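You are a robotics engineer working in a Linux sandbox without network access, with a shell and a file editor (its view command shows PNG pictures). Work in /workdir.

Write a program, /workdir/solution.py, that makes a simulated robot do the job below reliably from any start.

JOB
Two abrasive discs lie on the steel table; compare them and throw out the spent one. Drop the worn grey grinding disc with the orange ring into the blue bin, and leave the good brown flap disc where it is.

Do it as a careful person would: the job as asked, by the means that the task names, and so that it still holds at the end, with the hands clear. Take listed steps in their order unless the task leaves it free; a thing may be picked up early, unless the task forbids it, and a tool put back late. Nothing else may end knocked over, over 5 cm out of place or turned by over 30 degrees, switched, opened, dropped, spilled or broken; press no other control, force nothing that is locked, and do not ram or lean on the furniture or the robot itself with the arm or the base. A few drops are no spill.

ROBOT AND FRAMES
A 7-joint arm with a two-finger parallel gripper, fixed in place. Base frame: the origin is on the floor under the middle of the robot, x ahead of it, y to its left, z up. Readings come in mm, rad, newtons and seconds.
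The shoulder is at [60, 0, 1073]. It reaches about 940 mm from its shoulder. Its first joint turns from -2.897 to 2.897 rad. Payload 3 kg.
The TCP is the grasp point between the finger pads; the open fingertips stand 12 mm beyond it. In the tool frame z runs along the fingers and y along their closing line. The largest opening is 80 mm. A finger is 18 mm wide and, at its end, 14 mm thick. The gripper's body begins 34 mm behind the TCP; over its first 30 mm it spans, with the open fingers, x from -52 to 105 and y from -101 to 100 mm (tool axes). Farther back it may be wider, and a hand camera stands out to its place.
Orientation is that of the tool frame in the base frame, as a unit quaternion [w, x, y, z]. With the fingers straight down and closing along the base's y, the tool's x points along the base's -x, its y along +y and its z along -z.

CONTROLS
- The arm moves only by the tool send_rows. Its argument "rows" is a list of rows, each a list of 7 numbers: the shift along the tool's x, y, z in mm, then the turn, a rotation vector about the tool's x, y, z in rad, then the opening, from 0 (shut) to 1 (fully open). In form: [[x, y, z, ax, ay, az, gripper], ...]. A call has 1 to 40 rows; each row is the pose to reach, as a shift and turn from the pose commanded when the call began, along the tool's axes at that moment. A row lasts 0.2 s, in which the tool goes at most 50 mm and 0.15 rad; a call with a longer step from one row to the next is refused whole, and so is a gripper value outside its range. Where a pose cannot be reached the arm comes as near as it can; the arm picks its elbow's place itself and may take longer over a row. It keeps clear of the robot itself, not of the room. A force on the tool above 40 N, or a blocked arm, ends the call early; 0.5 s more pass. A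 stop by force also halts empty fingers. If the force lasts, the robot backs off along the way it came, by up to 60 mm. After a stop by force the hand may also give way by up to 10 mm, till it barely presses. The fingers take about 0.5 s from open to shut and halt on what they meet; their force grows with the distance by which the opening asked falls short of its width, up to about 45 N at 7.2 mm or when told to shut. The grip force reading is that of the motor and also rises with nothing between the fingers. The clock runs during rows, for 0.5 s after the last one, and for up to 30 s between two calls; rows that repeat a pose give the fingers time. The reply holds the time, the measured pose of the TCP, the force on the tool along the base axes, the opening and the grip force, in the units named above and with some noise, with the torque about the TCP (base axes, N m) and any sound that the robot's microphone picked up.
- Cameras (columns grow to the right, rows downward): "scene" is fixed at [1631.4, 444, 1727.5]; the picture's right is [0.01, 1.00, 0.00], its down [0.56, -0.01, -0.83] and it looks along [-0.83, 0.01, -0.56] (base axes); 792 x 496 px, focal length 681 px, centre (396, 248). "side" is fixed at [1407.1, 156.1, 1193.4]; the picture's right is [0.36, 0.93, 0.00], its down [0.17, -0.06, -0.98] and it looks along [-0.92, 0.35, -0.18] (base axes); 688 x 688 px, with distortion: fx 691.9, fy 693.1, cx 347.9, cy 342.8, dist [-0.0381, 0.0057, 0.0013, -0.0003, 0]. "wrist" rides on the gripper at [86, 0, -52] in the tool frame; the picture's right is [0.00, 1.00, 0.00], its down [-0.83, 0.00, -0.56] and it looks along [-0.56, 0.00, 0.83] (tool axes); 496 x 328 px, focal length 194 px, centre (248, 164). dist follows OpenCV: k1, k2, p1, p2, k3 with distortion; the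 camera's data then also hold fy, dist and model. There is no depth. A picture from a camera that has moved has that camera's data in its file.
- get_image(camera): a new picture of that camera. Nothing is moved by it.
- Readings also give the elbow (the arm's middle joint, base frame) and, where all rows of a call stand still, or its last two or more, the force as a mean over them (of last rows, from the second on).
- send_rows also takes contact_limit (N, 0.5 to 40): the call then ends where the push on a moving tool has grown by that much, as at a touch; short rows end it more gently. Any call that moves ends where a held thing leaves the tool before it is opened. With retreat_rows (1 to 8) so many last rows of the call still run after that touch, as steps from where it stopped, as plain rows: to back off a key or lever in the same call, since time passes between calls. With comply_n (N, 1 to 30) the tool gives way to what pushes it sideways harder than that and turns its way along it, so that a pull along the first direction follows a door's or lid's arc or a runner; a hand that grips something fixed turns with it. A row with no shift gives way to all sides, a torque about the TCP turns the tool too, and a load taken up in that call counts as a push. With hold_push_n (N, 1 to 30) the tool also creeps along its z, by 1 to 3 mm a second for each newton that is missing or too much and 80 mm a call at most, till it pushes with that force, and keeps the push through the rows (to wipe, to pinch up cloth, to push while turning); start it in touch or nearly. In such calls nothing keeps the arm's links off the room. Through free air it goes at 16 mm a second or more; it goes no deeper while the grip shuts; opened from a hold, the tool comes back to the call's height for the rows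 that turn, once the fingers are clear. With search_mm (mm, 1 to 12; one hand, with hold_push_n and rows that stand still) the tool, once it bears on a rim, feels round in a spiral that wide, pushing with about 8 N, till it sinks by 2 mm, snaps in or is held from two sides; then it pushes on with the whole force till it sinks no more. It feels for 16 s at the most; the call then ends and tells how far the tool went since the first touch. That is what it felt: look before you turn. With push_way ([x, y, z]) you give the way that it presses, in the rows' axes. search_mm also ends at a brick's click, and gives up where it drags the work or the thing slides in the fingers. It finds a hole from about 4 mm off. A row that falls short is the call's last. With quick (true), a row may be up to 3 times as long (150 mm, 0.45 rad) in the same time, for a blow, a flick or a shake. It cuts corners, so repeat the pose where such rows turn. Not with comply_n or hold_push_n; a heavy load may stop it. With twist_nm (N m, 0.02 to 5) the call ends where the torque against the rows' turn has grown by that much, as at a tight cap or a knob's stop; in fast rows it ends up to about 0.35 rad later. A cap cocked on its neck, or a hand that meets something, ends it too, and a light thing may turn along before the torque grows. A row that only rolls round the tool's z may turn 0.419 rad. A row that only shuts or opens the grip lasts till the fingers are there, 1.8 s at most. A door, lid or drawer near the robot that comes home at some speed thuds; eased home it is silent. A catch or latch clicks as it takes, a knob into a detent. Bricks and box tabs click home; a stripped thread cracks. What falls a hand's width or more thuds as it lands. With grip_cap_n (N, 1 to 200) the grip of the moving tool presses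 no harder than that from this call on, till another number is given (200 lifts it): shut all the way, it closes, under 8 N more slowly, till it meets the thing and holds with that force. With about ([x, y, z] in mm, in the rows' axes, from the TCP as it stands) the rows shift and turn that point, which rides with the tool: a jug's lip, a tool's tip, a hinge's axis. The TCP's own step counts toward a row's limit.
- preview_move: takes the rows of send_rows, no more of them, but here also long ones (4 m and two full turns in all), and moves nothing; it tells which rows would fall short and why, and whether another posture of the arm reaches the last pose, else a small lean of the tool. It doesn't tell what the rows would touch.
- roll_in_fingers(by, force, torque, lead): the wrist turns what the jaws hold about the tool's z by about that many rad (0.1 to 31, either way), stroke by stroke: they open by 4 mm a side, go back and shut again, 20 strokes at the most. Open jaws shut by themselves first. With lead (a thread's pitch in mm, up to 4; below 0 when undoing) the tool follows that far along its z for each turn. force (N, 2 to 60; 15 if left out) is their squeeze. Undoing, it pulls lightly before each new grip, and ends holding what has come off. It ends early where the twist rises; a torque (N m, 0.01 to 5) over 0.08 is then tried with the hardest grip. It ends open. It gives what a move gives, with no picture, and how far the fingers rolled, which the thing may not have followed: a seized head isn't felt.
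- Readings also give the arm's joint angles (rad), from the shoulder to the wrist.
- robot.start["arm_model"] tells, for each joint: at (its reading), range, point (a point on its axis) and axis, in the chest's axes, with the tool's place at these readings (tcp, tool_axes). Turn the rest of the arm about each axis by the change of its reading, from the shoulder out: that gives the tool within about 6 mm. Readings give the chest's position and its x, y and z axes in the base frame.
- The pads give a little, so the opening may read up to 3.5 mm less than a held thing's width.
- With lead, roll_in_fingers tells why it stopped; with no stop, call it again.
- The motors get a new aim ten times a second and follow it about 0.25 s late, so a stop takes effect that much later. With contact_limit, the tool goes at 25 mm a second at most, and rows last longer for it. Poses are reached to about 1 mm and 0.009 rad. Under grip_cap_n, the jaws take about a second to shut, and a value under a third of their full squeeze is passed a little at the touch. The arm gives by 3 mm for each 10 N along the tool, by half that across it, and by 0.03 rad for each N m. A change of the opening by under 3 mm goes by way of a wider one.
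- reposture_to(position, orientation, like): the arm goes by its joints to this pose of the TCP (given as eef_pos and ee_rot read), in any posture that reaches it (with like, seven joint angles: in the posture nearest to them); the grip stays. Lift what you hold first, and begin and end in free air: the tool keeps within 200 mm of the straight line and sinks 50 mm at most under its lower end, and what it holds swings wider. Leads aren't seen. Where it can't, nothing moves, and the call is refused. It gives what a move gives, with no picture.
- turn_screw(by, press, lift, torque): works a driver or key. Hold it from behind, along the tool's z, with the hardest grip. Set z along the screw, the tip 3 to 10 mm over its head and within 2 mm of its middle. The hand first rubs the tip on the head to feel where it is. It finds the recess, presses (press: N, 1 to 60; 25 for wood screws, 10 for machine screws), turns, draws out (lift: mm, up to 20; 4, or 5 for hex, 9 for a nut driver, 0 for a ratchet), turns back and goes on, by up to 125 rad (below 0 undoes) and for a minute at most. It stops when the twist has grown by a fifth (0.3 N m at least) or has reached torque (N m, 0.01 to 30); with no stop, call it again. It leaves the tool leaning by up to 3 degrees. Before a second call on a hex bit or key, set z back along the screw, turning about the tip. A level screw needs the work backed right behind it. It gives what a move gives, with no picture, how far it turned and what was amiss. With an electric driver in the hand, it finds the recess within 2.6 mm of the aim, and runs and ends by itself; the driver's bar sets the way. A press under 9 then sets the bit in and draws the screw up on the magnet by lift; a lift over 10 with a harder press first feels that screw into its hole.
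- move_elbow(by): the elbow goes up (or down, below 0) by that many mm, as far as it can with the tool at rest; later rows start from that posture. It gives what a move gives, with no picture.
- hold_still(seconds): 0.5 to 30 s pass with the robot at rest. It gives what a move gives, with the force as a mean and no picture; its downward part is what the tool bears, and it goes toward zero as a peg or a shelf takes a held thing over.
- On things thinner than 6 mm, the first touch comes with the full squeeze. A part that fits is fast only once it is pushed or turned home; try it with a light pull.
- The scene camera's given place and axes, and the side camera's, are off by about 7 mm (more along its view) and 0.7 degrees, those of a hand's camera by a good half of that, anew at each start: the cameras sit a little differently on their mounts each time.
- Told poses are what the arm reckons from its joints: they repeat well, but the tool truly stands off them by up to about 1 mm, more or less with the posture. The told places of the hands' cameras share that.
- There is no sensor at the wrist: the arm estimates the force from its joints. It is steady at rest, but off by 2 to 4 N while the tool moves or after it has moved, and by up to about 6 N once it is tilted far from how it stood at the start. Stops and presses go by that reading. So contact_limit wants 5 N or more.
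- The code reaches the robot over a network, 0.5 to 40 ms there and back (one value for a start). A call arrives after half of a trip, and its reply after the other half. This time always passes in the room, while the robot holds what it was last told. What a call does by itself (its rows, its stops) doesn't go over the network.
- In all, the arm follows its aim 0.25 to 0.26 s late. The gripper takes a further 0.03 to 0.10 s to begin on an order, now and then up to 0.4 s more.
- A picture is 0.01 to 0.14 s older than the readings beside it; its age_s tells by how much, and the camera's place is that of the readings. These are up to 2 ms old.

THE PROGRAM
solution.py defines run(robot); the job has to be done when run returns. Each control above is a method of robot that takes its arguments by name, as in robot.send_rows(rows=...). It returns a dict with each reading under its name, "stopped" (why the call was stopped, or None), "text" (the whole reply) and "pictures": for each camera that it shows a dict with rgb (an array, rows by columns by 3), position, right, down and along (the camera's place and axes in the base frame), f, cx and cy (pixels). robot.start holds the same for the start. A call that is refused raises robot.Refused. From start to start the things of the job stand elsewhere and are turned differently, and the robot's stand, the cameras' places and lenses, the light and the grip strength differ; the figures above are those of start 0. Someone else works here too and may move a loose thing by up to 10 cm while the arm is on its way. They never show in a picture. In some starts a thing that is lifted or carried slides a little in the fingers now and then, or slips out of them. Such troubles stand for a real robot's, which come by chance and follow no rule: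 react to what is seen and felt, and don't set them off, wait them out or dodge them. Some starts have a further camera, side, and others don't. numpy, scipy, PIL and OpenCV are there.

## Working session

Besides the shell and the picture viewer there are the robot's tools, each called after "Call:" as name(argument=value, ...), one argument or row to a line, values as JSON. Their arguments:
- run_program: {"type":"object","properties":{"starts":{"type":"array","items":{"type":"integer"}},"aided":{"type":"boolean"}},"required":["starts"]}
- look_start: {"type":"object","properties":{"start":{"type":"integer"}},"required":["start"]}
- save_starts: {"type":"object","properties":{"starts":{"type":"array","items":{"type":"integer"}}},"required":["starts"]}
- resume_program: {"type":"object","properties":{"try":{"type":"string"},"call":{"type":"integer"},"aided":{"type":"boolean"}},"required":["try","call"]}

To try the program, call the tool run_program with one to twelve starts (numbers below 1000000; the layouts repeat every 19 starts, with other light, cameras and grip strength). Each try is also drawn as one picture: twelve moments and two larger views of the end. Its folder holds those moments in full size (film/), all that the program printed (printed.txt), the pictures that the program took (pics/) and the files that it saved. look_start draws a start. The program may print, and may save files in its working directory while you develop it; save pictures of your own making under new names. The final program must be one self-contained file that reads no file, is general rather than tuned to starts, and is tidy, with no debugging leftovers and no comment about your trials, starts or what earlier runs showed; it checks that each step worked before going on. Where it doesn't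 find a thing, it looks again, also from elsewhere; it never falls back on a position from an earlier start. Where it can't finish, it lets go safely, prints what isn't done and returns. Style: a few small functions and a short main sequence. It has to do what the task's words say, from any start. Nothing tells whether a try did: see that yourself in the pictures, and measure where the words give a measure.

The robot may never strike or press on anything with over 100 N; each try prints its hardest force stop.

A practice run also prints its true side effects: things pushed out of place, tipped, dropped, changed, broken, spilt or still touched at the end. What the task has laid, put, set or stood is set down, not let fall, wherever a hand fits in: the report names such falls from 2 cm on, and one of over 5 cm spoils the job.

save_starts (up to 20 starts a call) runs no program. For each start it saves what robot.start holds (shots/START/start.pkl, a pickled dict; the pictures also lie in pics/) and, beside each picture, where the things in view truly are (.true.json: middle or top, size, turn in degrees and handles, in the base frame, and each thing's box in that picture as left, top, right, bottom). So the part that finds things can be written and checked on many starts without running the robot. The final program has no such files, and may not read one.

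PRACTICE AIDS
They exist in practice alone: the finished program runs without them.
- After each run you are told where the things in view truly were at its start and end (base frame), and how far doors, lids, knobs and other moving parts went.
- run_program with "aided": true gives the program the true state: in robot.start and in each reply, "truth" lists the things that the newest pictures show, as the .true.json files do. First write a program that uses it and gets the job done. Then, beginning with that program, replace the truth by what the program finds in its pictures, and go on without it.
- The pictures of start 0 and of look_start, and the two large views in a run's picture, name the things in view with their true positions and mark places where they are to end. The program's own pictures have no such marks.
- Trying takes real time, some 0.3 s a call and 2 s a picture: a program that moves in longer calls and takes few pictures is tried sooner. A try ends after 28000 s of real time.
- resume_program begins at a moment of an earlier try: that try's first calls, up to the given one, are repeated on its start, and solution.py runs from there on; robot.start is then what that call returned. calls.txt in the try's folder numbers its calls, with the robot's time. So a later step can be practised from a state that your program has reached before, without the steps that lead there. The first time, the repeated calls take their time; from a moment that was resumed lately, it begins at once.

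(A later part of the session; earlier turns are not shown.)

```bash
cd /workdir; cat dev/main.py; cat dev/wrap.py; cat dev/mk.sh
```

```text
"""Throw the worn grinding disc (grey, with an orange ring) into the blue bin.

The disc is wider than the gripper opens. It is therefore slid under the fingertips until it
overhangs the table's edge, pinched from the side, swung upright and let go low inside the bin.
Lengths are in mm and angles in rad, in the base frame.
"""
from collections import namedtuple
from itertools import chain

import cv2
import numpy as np
from numpy.linalg import norm
from scipy.optimize import least_squares
from scipy.spatial import ConvexHull
from scipy.spatial.distance import cdist
from scipy.spatial.transform import Rotation

UP = np.array([0.0, 0.0, 1.0])
SHOULDER = np.array([60.0, 0.0, 1073.0])
WRIST_REACH, WRIST_BACK, WRIST_OFFSET = 700.0, 207.0, 88.0
FINGERTIP = 12.0
HAND = np.array([[x, y, -34.0] for x in np.linspace(-52, 105, 9) for y in np.linspace(-101, 101, 9)])

TABLE_Z = 800.0
DISC_R, DISC_H, RING_R, RING_H = 61.5, 9.5, 41.5, 7.0
BIN_RIM, BIN_FOOT, BIN_H = np.array([232.0, 147.0]), np.array([222.0, 136.0]), 125.0
OFFCUTS_H = 22.0

INSET = 25.0  # how far inside the table's edge the disc's middle lies for the pinch
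GRIP = 45.0  # from the TCP to the middle of the pinched disc
CARRY_Z = TABLE_Z + BIN_H + GRIP + DISC_R + 30

Bin = namedtuple("Bin", "centre angle")
Edge = namedtuple("Edge", "inward along point extent")


class Setback(Exception):
    """A step did not work out."""


# ---------------------------------------------------------------- geometry

def unit(angle):
    return np.stack([np.cos(angle), np.sin(angle), np.zeros_like(angle)], -1)


def azimuth(vector):
    return np.arctan2(vector[1], vector[0])


def outward(point):
    return unit(azimuth(point - SHOULDER))


def radius(point):
    return norm((point - SHOULDER)[:2])


def shortfall(value, wanted):
    return max(wanted - value, 0)


def away(way, point):
    """The way or its opposite, whichever leads away from the robot at point."""
    return way * np.copysign(1, way @ outward(point))


def drawn_in(point, share=1.0):
    """The point, brought nearer where it is too far out for upright fingers."""
    return point - share * shortfall(770, radius(point)) * outward(point)


def at_height(point, z):
    return np.array([point[0], point[1], z])


def grid(centre, span, step):
    axis = np.arange(-span, span + step, step)
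    x, y = np.meshgrid(axis, axis)
    return centre + np.stack([x, y, 0 * x], -1)


def tool_frame(z, x):
    """Tool axes with the fingers along z and the hand camera on the side of x."""
    z = z / norm(z)
    y = np.cross(z, x) / norm(np.cross(z, x))
    return np.column_stack([np.cross(y, z), y, z])


def in_reach(pos, z):
    z = z / norm(z)
    wrist = pos - WRIST_BACK * z - WRIST_OFFSET * tool_frame(z, outward(pos))[:, 0]
    return norm(wrist - SHOULDER) < WRIST_REACH


def hand_down(pos, heading):
    """Fingers down, camera looking along heading, leaning outward as far as the reach demands."""
    leans = (slope * outward(pos) - UP for slope in np.arange(0, 0.8, 0.04))
    z = next((z for z in leans if in_reach(pos, z)), 0.8 * outward(pos) - UP)
    return tool_frame(z, -heading)


def spin(pos, heading):
    """About where the last joint stands with the fingers down and the camera looking along heading."""
    return (azimuth(pos - SHOULDER) - azimuth(heading) + 3.9) % (2 * np.pi) - 3.9


def bin_distance(box, points):
    """Level distance of points from the bin's rim, negative inside."""
    axes = unit(np.array([box.angle, box.angle + np.pi / 2]))
    beyond = abs((points - box.centre) @ axes.T) - BIN_RIM / 2
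    return norm(np.maximum(beyond, 0), axis=-1) + np.minimum(beyond.max(-1), 0)


# ---------------------------------------------------------------- vision

def project(pic, points):
    offset = points - pic["position"]
    depth = np.maximum(offset @ pic["along"], 1.0)
    x, y = offset @ pic["right"] / depth, offset @ pic["down"] / depth
    k1, k2, p1, p2, k3 = pic.get("dist", np.zeros(5))
    r2 = np.minimum(x * x + y * y, 3)
    gain = 1 + r2 * (k1 + r2 * (k2 + r2 * k3))
    u = x * gain + 2 * p1 * x * y + p2 * (r2 + 2 * x * x)
    v = y * gain + 2 * p2 * x * y + p1 * (r2 + 2 * y * y)
    return np.stack([pic["cx"] + pic["f"] * u, pic["cy"] + pic.get("fy", pic["f"]) * v], -1)


def sample(pic, image, points):
    """Values of image where a 2-D array of points shows in pic; NaN out of view."""
    pixels = np.clip(project(pic, points), -9, 9999).astype(np.float32)
    return cv2.remap(image, pixels, None, cv2.INTER_LINEAR, borderValue=np.nan)


def channels(pic):
    return cv2.split(cv2.GaussianBlur(pic["rgb"].astype(np.float32), (0, 0), 0.7))


def blueness(pic):
    """Blue against red, with the picture's colour cast taken out."""
    red, _, blue = channels(pic)
    value = (blue - red) / (blue + red + 20)
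    return value - np.median(value)


def orangeness(pic):
    red, green, blue = channels(pic)
    return (green - blue) / (red + green + blue + 20)


def dark_grey(pic):
    """Darkness of all that is neither red nor blue; it shows the worn disc, but no flaps and no bin."""
    red, green, blue = channels(pic)
    light = red + green + blue + 20
    tint = (red - 2 * green + blue) / light
    return np.clip(np.log(np.percentile(light, 85) / light), 0, 1) * (tint < np.median(tint) + 0.05)


def circle_contrast(pic, image, centres, normal, on, off):
    """By how much image is higher at the radii `on` round each centre than at the radii `off`."""
    def values(radii, spoke):
        return [sample(pic, image, centres + r * spoke) for r in radii]

    spokes = unit(np.arange(24) * np.pi / 12) @ tool_frame(normal, np.ones(3)).T
    contrast = [np.min(values(on, spoke), 0) - np.max(values(off, spoke), 0) for spoke in spokes]
    return np.sort(np.tanh(np.nan_to_num(contrast) / 0.3), axis=0)[6:16].mean(0)


def best_circle(pics, feature, near, span, normal, on, off):
    """Middle of the circle within span of near that stands out best in the pictures, and its contrast."""
    images = [feature(pic) for pic in pics]
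    for span, step in ((span, 4.0), (8, 1.0)):
        centres = grid(near, span, step)
        score = np.mean([circle_contrast(pic, image, centres, normal, on, off) for pic, image in zip(pics, images)], 0)
        near = centres.reshape(-1, 3)[score.argmax()]
    return centres[score >= score.max() - 0.1 * abs(score.max())].mean(0), score.max()


def find_ring(pic, near, span):
    """Middle of the disc that lies with its orange ring up within span of near, or None."""
    centre, contrast = best_circle([pic], orangeness, at_height(near, TABLE_Z + RING_H), span, UP,
                                   on=[RING_R], off=[RING_R - 10, RING_R + 10])
    return centre if contrast > 0.07 else None


def best_rim(pics, near, span, normal):
    height = TABLE_Z + (DISC_H / 2 if normal[2] else DISC_R)
    return best_circle(pics, dark_grey, at_height(near, height), span, normal,
                       on=[DISC_R - 13, DISC_R - 6], off=[DISC_R + 7])


def find_disc(pic, near, span):
    """Middle of the worn disc that lies either way up within span of near, or None."""
    centre = find_ring(pic, near, span)
    if centre is None:
        centre, contrast = best_rim([pic], near, span, UP)
        if contrast < 0.35:
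            return None
    return centre


def find_fallen(pics, near):
    """Middle and normal of the disc where it lies or stands on its rim near a point, or None."""
    above_fingers = [{**pic, "rgb": pic["rgb"][:int(1.3 * pic["cy"])]} for pic in pics]
    fits = [(*best_rim(above_fingers, near, 240, normal), normal) for normal in [UP, *unit(np.arange(18) * np.pi / 18)]]
    centre, contrast, normal = max(fits, key=lambda fit: fit[1])
    return (centre, normal) if contrast > 0.4 else None


def disc_in_bin(pic, box):
    points = grid(box.centre + OFFCUTS_H * UP, 120, 2.0)
    dark = (sample(pic, dark_grey(pic), points) > 0.4) & (bin_distance(box, points) < -12)
    return dark.sum() * 2.0 ** 2 > 1800


def find_edge(pic, disc):
    """The table's edge before the disc: the innermost long step from dark to light."""
    light = np.where(blueness(pic) > 0.13, np.nan, np.log(sum(channels(pic)) + 20))
    origin = at_height(disc, TABLE_Z)
    depths, sides = np.arange(-380.0, 40.0), np.arange(-240.0, 241.0, 8)

    def steps(angle):
        points = origin + depths[:, None, None] * unit(angle) + sides[:, None] * unit(angle + np.pi / 2)
        band = np.where(np.hypot(depths[:, None], sides) < DISC_R + 5, np.nan, sample(pic, light, points))
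        step = band[4:] - band[:-4]
        return np.nan_to_num(step), np.maximum(np.isfinite(step).sum(1), len(sides) / 2)

    def strength(step, seen):
        return np.clip(step, -0.1, 0.6).sum(1) / seen

    angles = azimuth(disc - SHOULDER) + np.radians(np.arange(-60, 60, 0.4))
    angle = max(angles, key=lambda a: strength(*steps(a)).max())
    step, seen = steps(angle)
    lines = np.nonzero((step > 0.12).sum(1) > 0.55 * seen)[0]
    if not len(lines):
        raise Setback("the table's edge is not in sight")
    line = max(lines[lines > lines[-1] - 7], key=lambda i: step[i].sum())
    ends = np.percentile(sides[step[line] > 0.12], [3, 97])
    return Edge(unit(angle), unit(angle + np.pi / 2), origin + depths[line + 2] * unit(angle), ends)


def beyond_hull(points, corners):
    sides = ConvexHull(corners).equations
    return (points @ sides[:, :2].T + sides[:, 2]).max(1)


def blue_outline(pic):
    """Outermost pixels of the largest blue thing, without those on the picture's border."""
    blue = blueness(pic)
    core = cv2.morphologyEx(np.uint8(blue > 0.3), cv2.MORPH_OPEN, np.ones((3, 3))) > 0
    if core.sum() < 300:
        return np.empty((0, 2))
    groups = cv2.connectedComponents(cv2.dilate(np.uint8(core), np.ones((25, 25))))[1]
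    core &= groups == np.bincount(groups[core]).argmax()
    parts = cv2.connectedComponents(cv2.morphologyEx(np.uint8(blue > 0.13), cv2.MORPH_OPEN, np.ones((3, 3))))[1]
    mask = np.uint8(np.isin(parts, parts[core]))
    outline = np.vstack(cv2.findContours(mask, cv2.RETR_EXTERNAL, cv2.CHAIN_APPROX_NONE)[0])[:, 0]
    inside = ((outline > 1) & (outline < np.array(mask.shape[::-1]) - 2)).all(1)
    return outline[inside & (beyond_hull(outline, outline) > -2)]


def find_bin(pic):
    """Place and direction of the bin, by fitting its shape to the blue outline, or None."""
    outline = blue_outline(pic)
    if len(outline) < 60:
        return None
    u, v = ((outline.min(0) + outline.max(0)) / 2 - (pic["cx"], pic["cy"])) / pic["f"]
    ray = pic["along"] + u * pic["right"] + v * pic["down"]
    if ray[2] > -0.1:
        return None
    depth = (TABLE_Z + BIN_H / 2 - pic["position"][2]) / ray[2]
    guess = at_height(pic["position"] + depth * ray, TABLE_Z)
    signs = np.array([[1, 1], [1, -1], [-1, -1], [-1, 1]]) / 2

    def misfit(p):
        axes = unit(np.array([p[2], p[2] + np.pi / 2]))
        corners = np.vstack([signs * BIN_RIM @ axes + BIN_H * UP, signs * BIN_FOOT @ axes])
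        return beyond_hull(outline, project(pic, guess + at_height(p, 0) + corners)) * depth / pic["f"]

    fits = (least_squares(misfit, [0, 0, angle], loss="soft_l1", f_scale=1.5, x_scale=[1, 1, 0.01],
                          bounds=([-150, -150, -9], [150, 150, 9])) for angle in np.arange(6) * np.pi / 6)
    fit = min(fits, key=lambda f: f.cost)
    pinned_down = np.linalg.svd(fit.jac * [1, 1, 0.01], compute_uv=False)[-1] > 1
    if np.median(abs(fit.fun)) > 3.5 or not pinned_down:
        return None
    return Bin(guess + at_height(fit.x, 0), fit.x[2])


def find_clutter(pic, disc, edge):
    """Points of the table near the disc that hold something brown or yellow, like the flap disc."""
    points = grid(at_height(disc, TABLE_Z + 5), 330, 6.0)
    warm = np.nan_to_num(sample(pic, blueness(pic), points)) < -0.2
    warm = cv2.morphologyEx(np.uint8(warm), cv2.MORPH_OPEN, np.ones((2, 2))) > 0
    return points[warm & ((points - edge.point) @ edge.inward > 10) & (norm(points - disc, axis=-1) > DISC_R)]


# ---------------------------------------------------------------- the arm

class Arm:
    """Keeps the latest readings and turns poses in the base frame into calls."""

    def __init__(self, robot):
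        self.robot = robot
        self.opening = 1.0
        self.camera_shift = np.zeros(3)
        self.read(robot.start)

    def read(self, reply):
        self.pos = np.array(reply["eef_pos"])
        self.rot = Rotation.from_quat(np.roll(reply["ee_rot"], -1)).as_matrix()
        self.width = reply["grip_width"]
        return reply["stopped"]

    def holds_disc(self):
        return self.opening == 0 and 3 < self.width < 2 * DISC_H

    def picture(self, camera="wrist"):
        pic = dict(self.robot.get_image(camera=camera)["pictures"][camera])
        if camera == "wrist":
            pic["position"] = pic["position"] + self.rot @ self.camera_shift
        return pic

    def path(self, poses, step):
        """Closely spaced poses on straight lines through the given ones."""
        path = [(self.pos, self.rot)]
        for to_pos, to_rot in poses:
            pos, rot = path[-1]
            turn = Rotation.from_matrix(to_rot @ rot.T).as_rotvec()
            count = int(max(norm(to_pos - pos) / step, norm(turn) / 0.09)) + 1
            path += [(pos + f * (to_pos - pos), Rotation.from_rotvec(f * turn).as_matrix() @ rot)
                     for f in np.arange(1, count + 1) / count]
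        return path[1:] + path[-1:]

    def follow(self, poses, step, **options):
        """Go through the poses; return why the arm stopped short, or None."""
        path, held = self.path(poses, step), self.holds_disc()
        for first in range(0, len(path), 30):
            part = path[first:first + 30]
            rows = [[*self.rot.T @ (pos - self.pos), *Rotation.from_matrix(self.rot.T @ rot).as_rotvec(), self.opening]
                    for pos, rot in part]
            stopped = self.read(self.robot.send_rows(rows=np.array(rows).tolist(), **options))
            if held and not self.holds_disc():
                return "the disc slipped out of the fingers"
            if stopped or norm(self.pos - part[-1][0]) > 10:
                return stopped or "a move fell short"
        return None

    def move(self, *poses, step=28, **options):
        stopped = self.follow(poses, step, **options)
        if stopped:
            raise Setback(stopped)

    def feel(self, pos):
        """Go slowly toward pos, but no farther than a light touch."""
        self.follow([(pos, self.rot)], 4, contact_limit=6)

    def hover(self, pos, heading):
        """Go to pos with the fingers down, turning the way round that the last joint allows."""
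        middle = (self.pos + pos) / 2
        halfway = (spin(self.pos, -self.rot[:, 0]) + spin(pos, heading)) / 2
        self.move((middle, hand_down(middle, unit(azimuth(middle - SHOULDER) - halfway))),
                  (pos, hand_down(pos, heading)))

    def reposture(self, pos, rot, like):
< truncated lines 366-402 >
...t in sight" if box else "the bin is not in sight")


def find_again(arm, near):
    """Middle and normal of the disc after it has got away near a point."""
    near = near + shortfall(radius(near), 650) * outward(near)
    aside = 300 * np.cross(UP, outward(near))
    for point in (near, near + aside, near - aside):
        found = find_fallen([look_at(arm, point, turn) for turn in (0.7, 0, -0.7)], point)
        if found:
            return found
    return survey(arm)[0], UP


def view_bin(arm, box):
    """Look into the bin from above, again if it is not where it was; return the picture and the bin."""
    for _ in range(4):
        across = away(unit(box.angle + np.pi / 2), box.centre)
        arm.hover(drawn_in(at_height(box.centre - 20 * across, CARRY_Z + 10)), across)
        pic = arm.picture()
        seen = find_bin(pic)
        if seen and norm(seen.centre - box.centre) < 40:
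            return pic, seen
        box = seen or find_bin(arm.picture("scene")) or box._replace(centre=box.centre - 80 * across)
    raise Setback("the bin is not in sight")


# ---------------------------------------------------------------- sliding the disc to the edge

def pinch_side(point, edge):
    """+1 where the point lies to the left of the arm's shortest way to the edge, else -1."""
    return np.copysign(1, (point - SHOULDER) @ edge.along)


def spot_cost(spot, edge, box):
    """How awkward it is to pinch and lift a disc that overhangs the edge at this spot."""
    side = pinch_side(spot, edge)
    swept = [spot + a * edge.inward + b * side * edge.along for a in range(-120, 161, 20) for b in range(-105, 66, 17)]
    return (4 * shortfall(bin_distance(box, np.array(swept)).min(), 35) + 3 * shortfall(770, radius(spot))
            + 0.4 * shortfall(abs((spot - SHOULDER) @ edge.along), 160))


def densify(route):
    return np.vstack([np.linspace(a, b, 12) for a, b in zip(route, route[1:])])


def plan_route(disc, edge, box, clutter):
    """A way for the disc's middle to a good spot at the edge, clear of the bin and the other things."""
    def cost(route):
        points = densify(route)
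        gaps = np.minimum(bin_distance(box, points), cdist(points, clutter).min(1, initial=999)) - DISC_R
        crowding = shortfall(gaps.min(), min(gaps[0], 20)) + np.maximum(40 - gaps, 0).mean() / 10
        return 0.15 * norm(np.diff(route, axis=0), axis=1).sum() + 10 * crowding + spot_cost(route[-1], edge, box)

    foot = at_height(edge.point + INSET * edge.inward, disc[2])
    shifts = [s for s in range(-200, 201, 10) if s == 0 or edge.extent[0] + 50 < s < edge.extent[1] - 50]
    return min((np.array([disc, disc + early * s * edge.along, foot + s * edge.along])
                for s in shifts for early in (0, 1)), key=cost)


def plan_press(route, edge, box):
    """Where on the disc to press, and with which tool axes, so that the hand clears bin and table."""
    def cost(press):
        offset, heading = press
        pos = at_height(route[0] + offset, TABLE_Z + DISC_H + FINGERTIP)
        rot = hand_down(pos, heading)
        if not -3.35 < spin(pos, heading) < 1.75:
            return np.inf
        hand = HAND @ rot.T
        gap = bin_distance(box, densify(route)[:, None] + offset + hand).min()
        return (10 * shortfall(gap, 25) + 10 * shortfall(pos[2] + hand[:, 2].min(), TABLE_Z + 35)
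                + 500 * (not in_reach(pos, rot[:, 2])) + 100 * norm(rot[:2, 2])
                + 1.5 * norm(offset) + 10 * norm(heading - edge.inward))

    ways = unit(azimuth(edge.inward) + np.arange(24) * np.pi / 12)
    offsets = [np.zeros(3)] + [length * way for length in (20, 40) for way in ways[::3]]
    return min(((offset, heading) for offset in offsets for heading in ways), key=cost)


def drag(arm, route, edge, offset, heading):
    """Press the fingertips on the disc and draw it along the route, never pressing beyond the edge."""
    track = route + offset
    track += np.outer(np.maximum(INSET - (track - edge.point) @ edge.inward, 0), edge.inward)
    press = at_height(track[0], TABLE_Z + DISC_H + FINGERTIP)
    arm.opening = 0.1
    arm.hover(drawn_in(press, 0.3) + 130 * UP, heading)
    arm.move((press + 95 * UP, hand_down(press + 30 * UP, heading)))
    arm.feel(press - 5 * UP)
    under = find_disc(arm.picture(), route[0], 30)
    if abs(arm.pos[2] - press[2]) < 8 and under is not None and norm(under - route[0]) < 15:
        arm.move(*[(at_height(point, arm.pos[2]), arm.rot) for point in track[1:]], step=7,
                 hold_push_n=10, push_way=(-arm.rot[2]).tolist())
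    arm.move((arm.pos + 15 * UP, arm.rot), step=8)
    arm.opening = 1.0
    arm.move((drawn_in(arm.pos, 0.3) + 115 * UP, arm.rot))


def slide_to_edge(arm, disc, box):
    """Slide the disc until it overhangs the table's edge at a good spot; return disc and edge."""
    pic = overview(arm, azimuth(disc - SHOULDER))
    edge, box = find_edge(pic, disc), find_bin(pic) or box
    for _ in range(6):
        arm.hover(drawn_in(edge.point + INSET * edge.inward + 200 * UP), edge.inward)
        pic = arm.picture()
        disc = find_disc(pic, disc, 160)
        if disc is None:
            raise Setback("the worn disc is no longer in sight")
        before, edge, box = edge, find_edge(pic, disc), find_bin(pic) or box
        if abs((edge.point - before.point) @ edge.inward) > 20:
            raise Setback("two views disagree about the table's edge")
        route = plan_route(disc, edge, box, find_clutter(pic, disc, edge))
        miss = route[-1] - disc
        if abs(miss @ edge.inward) < 6 and abs(miss @ edge.along) < 35:
            return check_camera(arm, pic, disc, edge)
        drag(arm, route, edge, *plan_press(route, edge, box))
        disc = arm.pos
        edge = edge._replace(point=edge.point + ((disc - edge.point) @ edge.along) * edge.along)
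    raise Setback("the disc would not slide to the edge")


def check_camera(arm, pic, disc, edge):
    """See the disc again after a quarter turn, and put the difference down to the camera's mount."""
    def effect(pic, rot):
        ray = disc - pic["position"]
        return rot - np.outer(ray / ray[2], rot[2])

    first = effect(pic, arm.rot)
    arm.hover(arm.pos, pinch_side(disc, edge) * edge.along)
    pic = arm.picture()
    again = find_disc(pic, disc, 30)
    if again is None or norm(again - disc) > 22:
        raise Setback("the disc has moved")
    shift = np.linalg.pinv((first - effect(pic, arm.rot))[:2]) @ (again - disc)[:2]
    arm.camera_shift += shift
    return disc + first @ shift, edge._replace(point=edge.point + first @ shift)


# ---------------------------------------------------------------- picking up and dropping

def take_rim(arm, grasp):
    arm.feel(grasp)
    if norm(arm.pos - grasp) > 8:
        raise Setback("the fingers met something on their way to the rim")
    arm.set_grip(0)
    if not arm.holds_disc():
        raise Setback("the fingers missed the disc")


def pinch(arm, disc, edge):
    """Take the overhanging rim with one finger above and one below."""
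    inward, side = edge.inward, pinch_side(disc, edge)
    level = tool_frame(inward, -side * edge.along)
    depth = max(GRIP, (disc - edge.point) @ inward + FINGERTIP + 5)
    grasp = at_height(disc - depth * inward, TABLE_Z + DISC_H / 2)
    ready = grasp - 70 * inward + 110 * UP
    arm.move((at_height(ready, arm.pos[2]), arm.rot))
    arm.reposture(ready, level, [azimuth(grasp - SHOULDER) + 0.4 * side, 0.6, -0.2 * side, 2.2, -2.4 * side, 1.3, 1.4 * side])
    seen = find_ring(arm.picture(), disc, 140)
    if seen is not None and norm(seen - disc) > 25:
        raise Setback("the disc has moved")
    arm.opening = 0.55
    arm.move((grasp - 45 * inward + 40 * UP, level), (grasp - 45 * inward, level))
    take_rim(arm, grasp)


def swing_upright(arm, edge):
    """Lift the disc and tip it till it hangs under the hand, keeping it over the table."""
    start, camera_side = arm.pos, arm.rot[:, 0]
    arm.move((start + 22 * UP, arm.rot), step=8)
    stages = [(22, 45, 0.17), (45, 100, 0.52), (65, 160, 0.95)]
    end = at_height(start + 80 * edge.inward, CARRY_Z)
    arm.move(*[(start + inward * edge.inward + up * UP, tool_frame(edge.inward - np.tan(tip) * UP, camera_side))
               for inward, up, tip in stages], (end, hand_down(end, -camera_side)), step=20)


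def pick_standing(arm, disc, normal):
    """Lift a disc that stands on its rim by its top."""
    heading = away(np.cross(normal, UP), disc)
    rot = hand_down(disc + 100 * UP, heading)
    grasp = disc - GRIP * rot[:, 2]
    top = at_height(grasp, CARRY_Z)
    arm.opening = 0.55
    arm.hover(top, heading)
    arm.move((grasp + 50 * UP, rot))
    take_rim(arm, grasp)
    arm.move((top, hand_down(top, heading)), step=20)


def pick_up(arm, disc, normal, box):
    """End with the disc hanging upright under the hand, higher than the bin."""
    if normal[2]:
        disc, edge = slide_to_edge(arm, disc, box)
        pinch(arm, disc, edge)
        swing_upright(arm, edge)
    else:
        pick_standing(arm, disc, normal)


def drop_pose(box):
    """Pose over the bin with the disc across it, leaning so that it will settle flat in the middle."""
    out = outward(box.centre)
    length, across = (away(way, box.centre) for way in unit(np.array([box.angle, box.angle + np.pi / 2])))
    for slope in np.arange(0, 1, 0.04):
        rot = tool_frame(max(slope * length @ out, 0.27) * length + slope * (across @ out) * across - UP, -across)
        z = rot[:, 2]
        pos = at_height(box.centre + DISC_R * (1 - z @ length) * length - GRIP * z, CARRY_Z)
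        if in_reach(pos, z):
            break
    return pos, rot


def lowest_height(pos, rot, box):
    """TCP height at which the disc is on the bin's floor, or the hand just above the rim."""
    hand = HAND @ rot.T
    over_bin = hand[bin_distance(box, pos + hand) < 20]
    hanging = -GRIP * rot[2, 2] + DISC_R * norm(rot[:2, 1])
    return TABLE_Z + max(hanging + 4, BIN_H + 4 - over_bin[:, 2].min())


def release(arm):
    arm.set_grip(1.0)
    arm.move((arm.pos + 45 * UP, arm.rot), step=6)
    arm.move((at_height(arm.pos, CARRY_Z), arm.rot))


def drop_into_bin(arm, box):
    """Carry the disc to the bin, lower it inside and let it go."""
    arm.hover(drawn_in(at_height(box.centre, CARRY_Z + 10)), -arm.rot[:, 0])
    for _ in range(4):
        _, box = view_bin(arm, box)
        pos, rot = drop_pose(box)
        arm.move((pos, rot))
        seen = find_bin(arm.picture())
        if seen and norm(seen.centre - box.centre) > 25:
            box = seen
            continue
        low = lowest_height(pos, rot, box)
        arm.feel(at_height(pos, low))
        if arm.pos[2] < low + 35 or not arm.holds_disc():
            return release(arm)
        arm.move((pos, rot))
    raise Setback("the disc would not go down into the bin")


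def withdraw(arm):
    """Set down what is held, open the fingers and take the hand up, out of the way."""
    if arm.holds_disc():
        arm.feel(at_height(arm.pos, min(arm.pos[2], TABLE_Z + GRIP + DISC_R)))
    arm.set_grip(1.0)
    back = arm.pos - 50 * arm.rot[:, 2]
    arm.follow([(back, arm.rot), (at_height(back, max(back[2], CARRY_Z)), arm.rot)], 15)
    if arm.rot[2, 2] > -0.7:
        overview(arm, azimuth(arm.pos - SHOULDER))


def throw_out(arm):
    disc, box = survey(arm)
    normal = UP
    for _ in range(6):
        try:
            pick_up(arm, disc, normal, box)
            drop_into_bin(arm, box)
        except (Setback, arm.robot.Refused) as setback:
            print(f"Looking again: {setback}.")
            withdraw(arm)
        near = arm.pos
        pic, box = view_bin(arm, box)
        if disc_in_bin(pic, box):
            return
        disc, normal = find_again(arm, near)
    raise Setback("the worn disc kept getting away")


def run(robot):
    try:
        throw_out(Arm(robot))
        print("The worn disc is in the bin.")
    except (Setback, robot.Refused) as setback:
        print(f"Not done, the worn disc was not seen in the bin: {setback}.")


# ======== DEV WRAPPER
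import sys as _sys, time as _time
np.set_printoptions(precision=1,suppress=True,linewidth=200)
_LOG=open('log.txt','w')
FORCE=__FORCE__
def _log(*a):
    _LOG.write(' '.join(map(str,a))+'\n');_LOG.flush()
class _Spy:
    def __init__(s,r):
        s._r=r; s.start=r.start; s.Refused=r.Refused; s._n=0; s._w=80; s._rows=0
        rng=np.random.default_rng(int(r.start['pictures']['wrist']['rgb'].sum()))
        s._at=int(rng.integers(*FORCE)) if FORCE else None
    def __getattr__(s,n):
        f=getattr(s._r,n)
        def g(**kw):
            who='<'.join(_sys._getframe(i).f_code.co_name for i in (1,2,3,4))
            if n=='send_rows' and s._at is not None and 3<s._w<19 and kw['rows'][0][6]==0:
                k=s._at-s._rows; s._rows+=len(kw['rows'])
                if k<len(kw['rows']):
                    rows=[list(x) for x in kw['rows'][:k+2]]
                    for x in rows[k:]: x[6]=0.25
                    f(**{**kw,'rows':rows}); _log('FORCED',s._at); print('FORCED drop at row',s._at); s._at=None
                    kw=dict(rows=[[0,0,0,0,0,0,0.25]]*3+[[0]*7]*2)
            r=f(**kw); s._n+=1
            if 'eef_pos' in r:
                s._w=r['grip_width']
                _log(s._n,n,who,'t',r['time_s'],'p',r['eef_pos'],'F',r['force'],'w',r['grip_width'],'q',[round(x,2) for x in r['joint angles']],'STOP '+r['stopped'][:70] if r['stopped'] else '')
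                extra=[l for l in r['text'].split('\n') if l.split(':')[0] not in ('time_s','eef_pos','ee_rot','force','moment','grip_width','finger_force','joint angles','elbow','chest position','chest axes','mean force') and not l.startswith(('joints allow','stopped in'))]
                if extra: _log('      TEXT',extra)
            else:
                _log(s._n,n,kw,who,[(t['name'][:4],t['centre'],t['yaw'],t['tilt']) for t in r.get('truth') or [] if t['name'][:4] in ('worn','offc','plyw','four')])
            return r
        return g
def _trace(name):
    f=globals()[name]
    def g(*a,**k):
        t=_time.process_time();r=f(*a,**k)
        if not (name=='best_rim' and _sys._getframe(1).f_code.co_name!='find_disc' and r[1]<0.3) and not(name=='best_circle' and a[1] is dark_grey):
            _log('      ',name,'%.1fs'%(_time.process_time()-t),str(r if name!='find_clutter' else len(r)).replace('\n','').replace('array','').replace('np.float64','').replace('np.float32',''))
        return r
    globals()[name]=g
for _n in ('best_circle','best_rim','find_fallen','find_edge','find_bin','find_clutter','plan_route','plan_press','check_camera','drop_pose','lowest_height','disc_in_bin'):
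    if _n in globals(): _trace(_n)
_run=run
def run(robot): _run(_Spy(robot))
#!/bin/bash
# usage: mk.sh [FORCE range]
cd /workdir; (cat dev/main.py; sed "s/__FORCE__/${1:-None}/" dev/wrap.py) > solution.py; python3 -m pyflakes dev/main.py 2>/dev/null; python3 -c "import ast;ast.parse(open('solution.py').read())"
```

```bash
cd /workdir; sed -n 360,406p dev/main.py; cat dev/rel.py; ls runs | tail -30; python3 dev/rel.py '009_*'
```

```text
        halfway = (spin(self.pos, -self.rot[:, 0]) + spin(pos, heading)) / 2
        self.move((middle, hand_down(middle, unit(azimuth(middle - SHOULDER) - halfway))),
                  (pos, hand_down(pos, heading)))

    def reposture(self, pos, rot, like):
        orientation = np.roll(Rotation.from_matrix(rot).as_quat(), 1)
        stopped = self.read(self.robot.reposture_to(
            position=pos.tolist(), orientation=orientation.tolist(), like=np.array(like).tolist()))
        if stopped or norm(self.pos - pos) > 10:
            raise Setback("the arm did not reach its new posture")

        self.opening = opening
        self.read(self.robot.send_rows(rows=[[0, 0, 0, 0, 0, 0, opening]] * 3))


# ---------------------------------------------------------------- looking around

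def look_at(arm, point, turn=0.0):
    """A picture of the table round a point, from high up on the robot's side, in the ordinary posture."""
    heading = unit(azimuth(point - SHOULDER) + turn)
    pos = at_height(point - 130 * heading, TABLE_Z + 330)
    arm.reposture(pos, hand_down(pos, heading), [azimuth(pos - SHOULDER), 0, 0, 1.9, 0, 1.3, spin(pos, heading)])
    return arm.picture()


def overview(arm, direction):
    return look_at(arm, SHOULDER + 610 * unit(direction))


def survey(arm):
    """Look around until the orange ring and the bin have both been seen; return disc and bin."""
    ahead = azimuth(arm.pos - SHOULDER)
    around = (overview(arm, ahead + turn) for turn in (0, -0.5, 0.5, -1, 1))
    fixed = (arm.picture(camera) for camera in arm.robot.start["pictures"] if camera != "wrist")
    disc = box = None
    for pic in chain(around, fixed):
        disc = find_ring(pic, SHOULDER, 1100) if disc is None else disc
        box = box or find_bin(pic)
        if box and disc is not None:
            return disc, box
    raise Setback("the worn disc is not in sight" if box else "the bin is not in sight")


def find_again(arm, near):
    """Middle and normal of the disc after it has got away near a point."""
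    near = near + shortfall(radius(near), 650) * outward(near)
import sys,glob,re,ast,numpy as np
np.set_printoptions(precision=0,suppress=True,linewidth=200)
INIT=[(-10,60,12),(20,0,-25),(-15,-55,20)]
for d in sorted(sum([glob.glob('/workdir/runs/'+p) for p in sys.argv[1:]],[])):
    L=open(d+'/log.txt').read().split('\n')
    i=[k for k,l in enumerate(L) if 'set_grip<release' in l]
    if not i: print(d,'no release');continue
    i=i[-1]
    get=lambda l:ast.literal_eval(l[l.index('['):])
    pre=[get(l) for l in L[:i] if ' get_image ' in l];post=[get(l) for l in L[i:] if ' get_image ' in l]
    B=[t for t in post[0] if t[0]=='offc'][0];a=np.radians(B[2]);R=np.array([[np.cos(a),np.sin(a)],[-np.sin(a),np.cos(a)]])
    f=lambda c:R@(np.array(c)-B[1])[:2]
    low=[l for l in L[:i] if 'lowest_height' in l][-1].split()[-1]
    p=ast.literal_eval(re.search(r' p (\[.*?\])',L[i]).group(1))
    stop='STOP' in L[i-1] or 'STOP' in L[i-2]
    w=[t for t in pre[-1] if t[0]=='worn'];e=[t for t in post[0] if t[0]=='worn']
    o=[]
    for t in post[0]:
        if t[0]=='plyw':
            c=f(t[1]);k=min(INIT,key=lambda k:np.hypot(*(c-k[:2])))
            o.append(f"{'AMB'[INIT.index(k)]}{c-k[:2]}{(t[2]-B[2]-k[2]+90)%180-90:.0f}/{t[3]}")
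    print(d.split('/')[-1].ljust(16),'low %.0f z %.0f'%(float(low),p[2]),'touch' if stop else '     ','held',f(w[0][1]) if w else None,w and w[0][3],'end',e and f(e[0][1]),e and (e[0][1][2],e[0][3]),' '.join(sorted(o)))
007_start1
007_start11
007_start12
007_start15
007_start16
007_start2
007_start4
007_start6
008_start10
008_start13
008_start14
008_start17
008_start18
008_start3
008_start35
008_start5
008_start54
008_start7
008_start8
008_start9
009_start0
009_start1
009_start10
009_start11
009_start13
009_start14
009_start15
009_start16
009_start17
009_start4
009_start0       low 931 z 931       held [-1. 46.] 75 end [ 5. 15.] (827.0, 0) A[ 1. 18.]0/0 B[-0. -1.]0/0 M[-0. -0.]0/0
009_start1       low 923 z 927 touch held [ -2. -46.] 75 end [  7. -27.] (827.0, 1) A[ 0. -0.]0/0 M[-12.  17.]-10/0
009_start10      low 923 z 927 touch held [  0. -49.] 75 end [  2. -17.] (827.0, 0) A[ 1. -0.]0/0 B[-5. 16.]-2/0 M[1. 4.]-1/0
009_start11      low 942 z 943       held [ -2. -45.] 72 end [ -1. -15.] (827.0, 0) A[ 1. -0.]0/0 B[-4. -9.]34/0 M[-1.  1.]-1/0
009_start13      low 923 z 929 touch held [ 1. 44.] 75 end [-0.  1.] (827.0, 0) A[-1.  8.]0/0 B[ 0. -2.]0/0 M[ 1. -3.]0/0
009_start14      low 923 z 926       held [  4. -48.] 105 end [  8. -46.] (828.0, 162) A[ 0. -1.]0/0 B[-2. 15.]-16/91 M[0. 0.]0/0
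009_start15      low 940 z 940       held [  0. -43.] 112 end [ -5. -46.] (826.0, 164) A[-1. -1.]0/0 B[-18.  14.]9/0 M[-3.  1.]0/0
009_start16      low 932 z 932       held [-1. 39.] 72 end [-7. 22.] (819.0, 10) A[-5. 37.]0/0 B[-8. -8.]-19/0 M[ 10. -44.]20/0
009_start17      low 923 z 927 touch held [  0. -42.] 75 end [ 7. -8.] (827.0, 0) A[-1.  3.]1/0 B[ 1. -3.]1/0 M[ 3. -0.]0/0
009_start4       low 923 z 928 touch held [ 3. 49.] 75 end [ 2. 12.] (827.0, 0) A[-1.  1.]0/0 B[ 0. -6.]0/0 M[ 1. -0.]0/0
```

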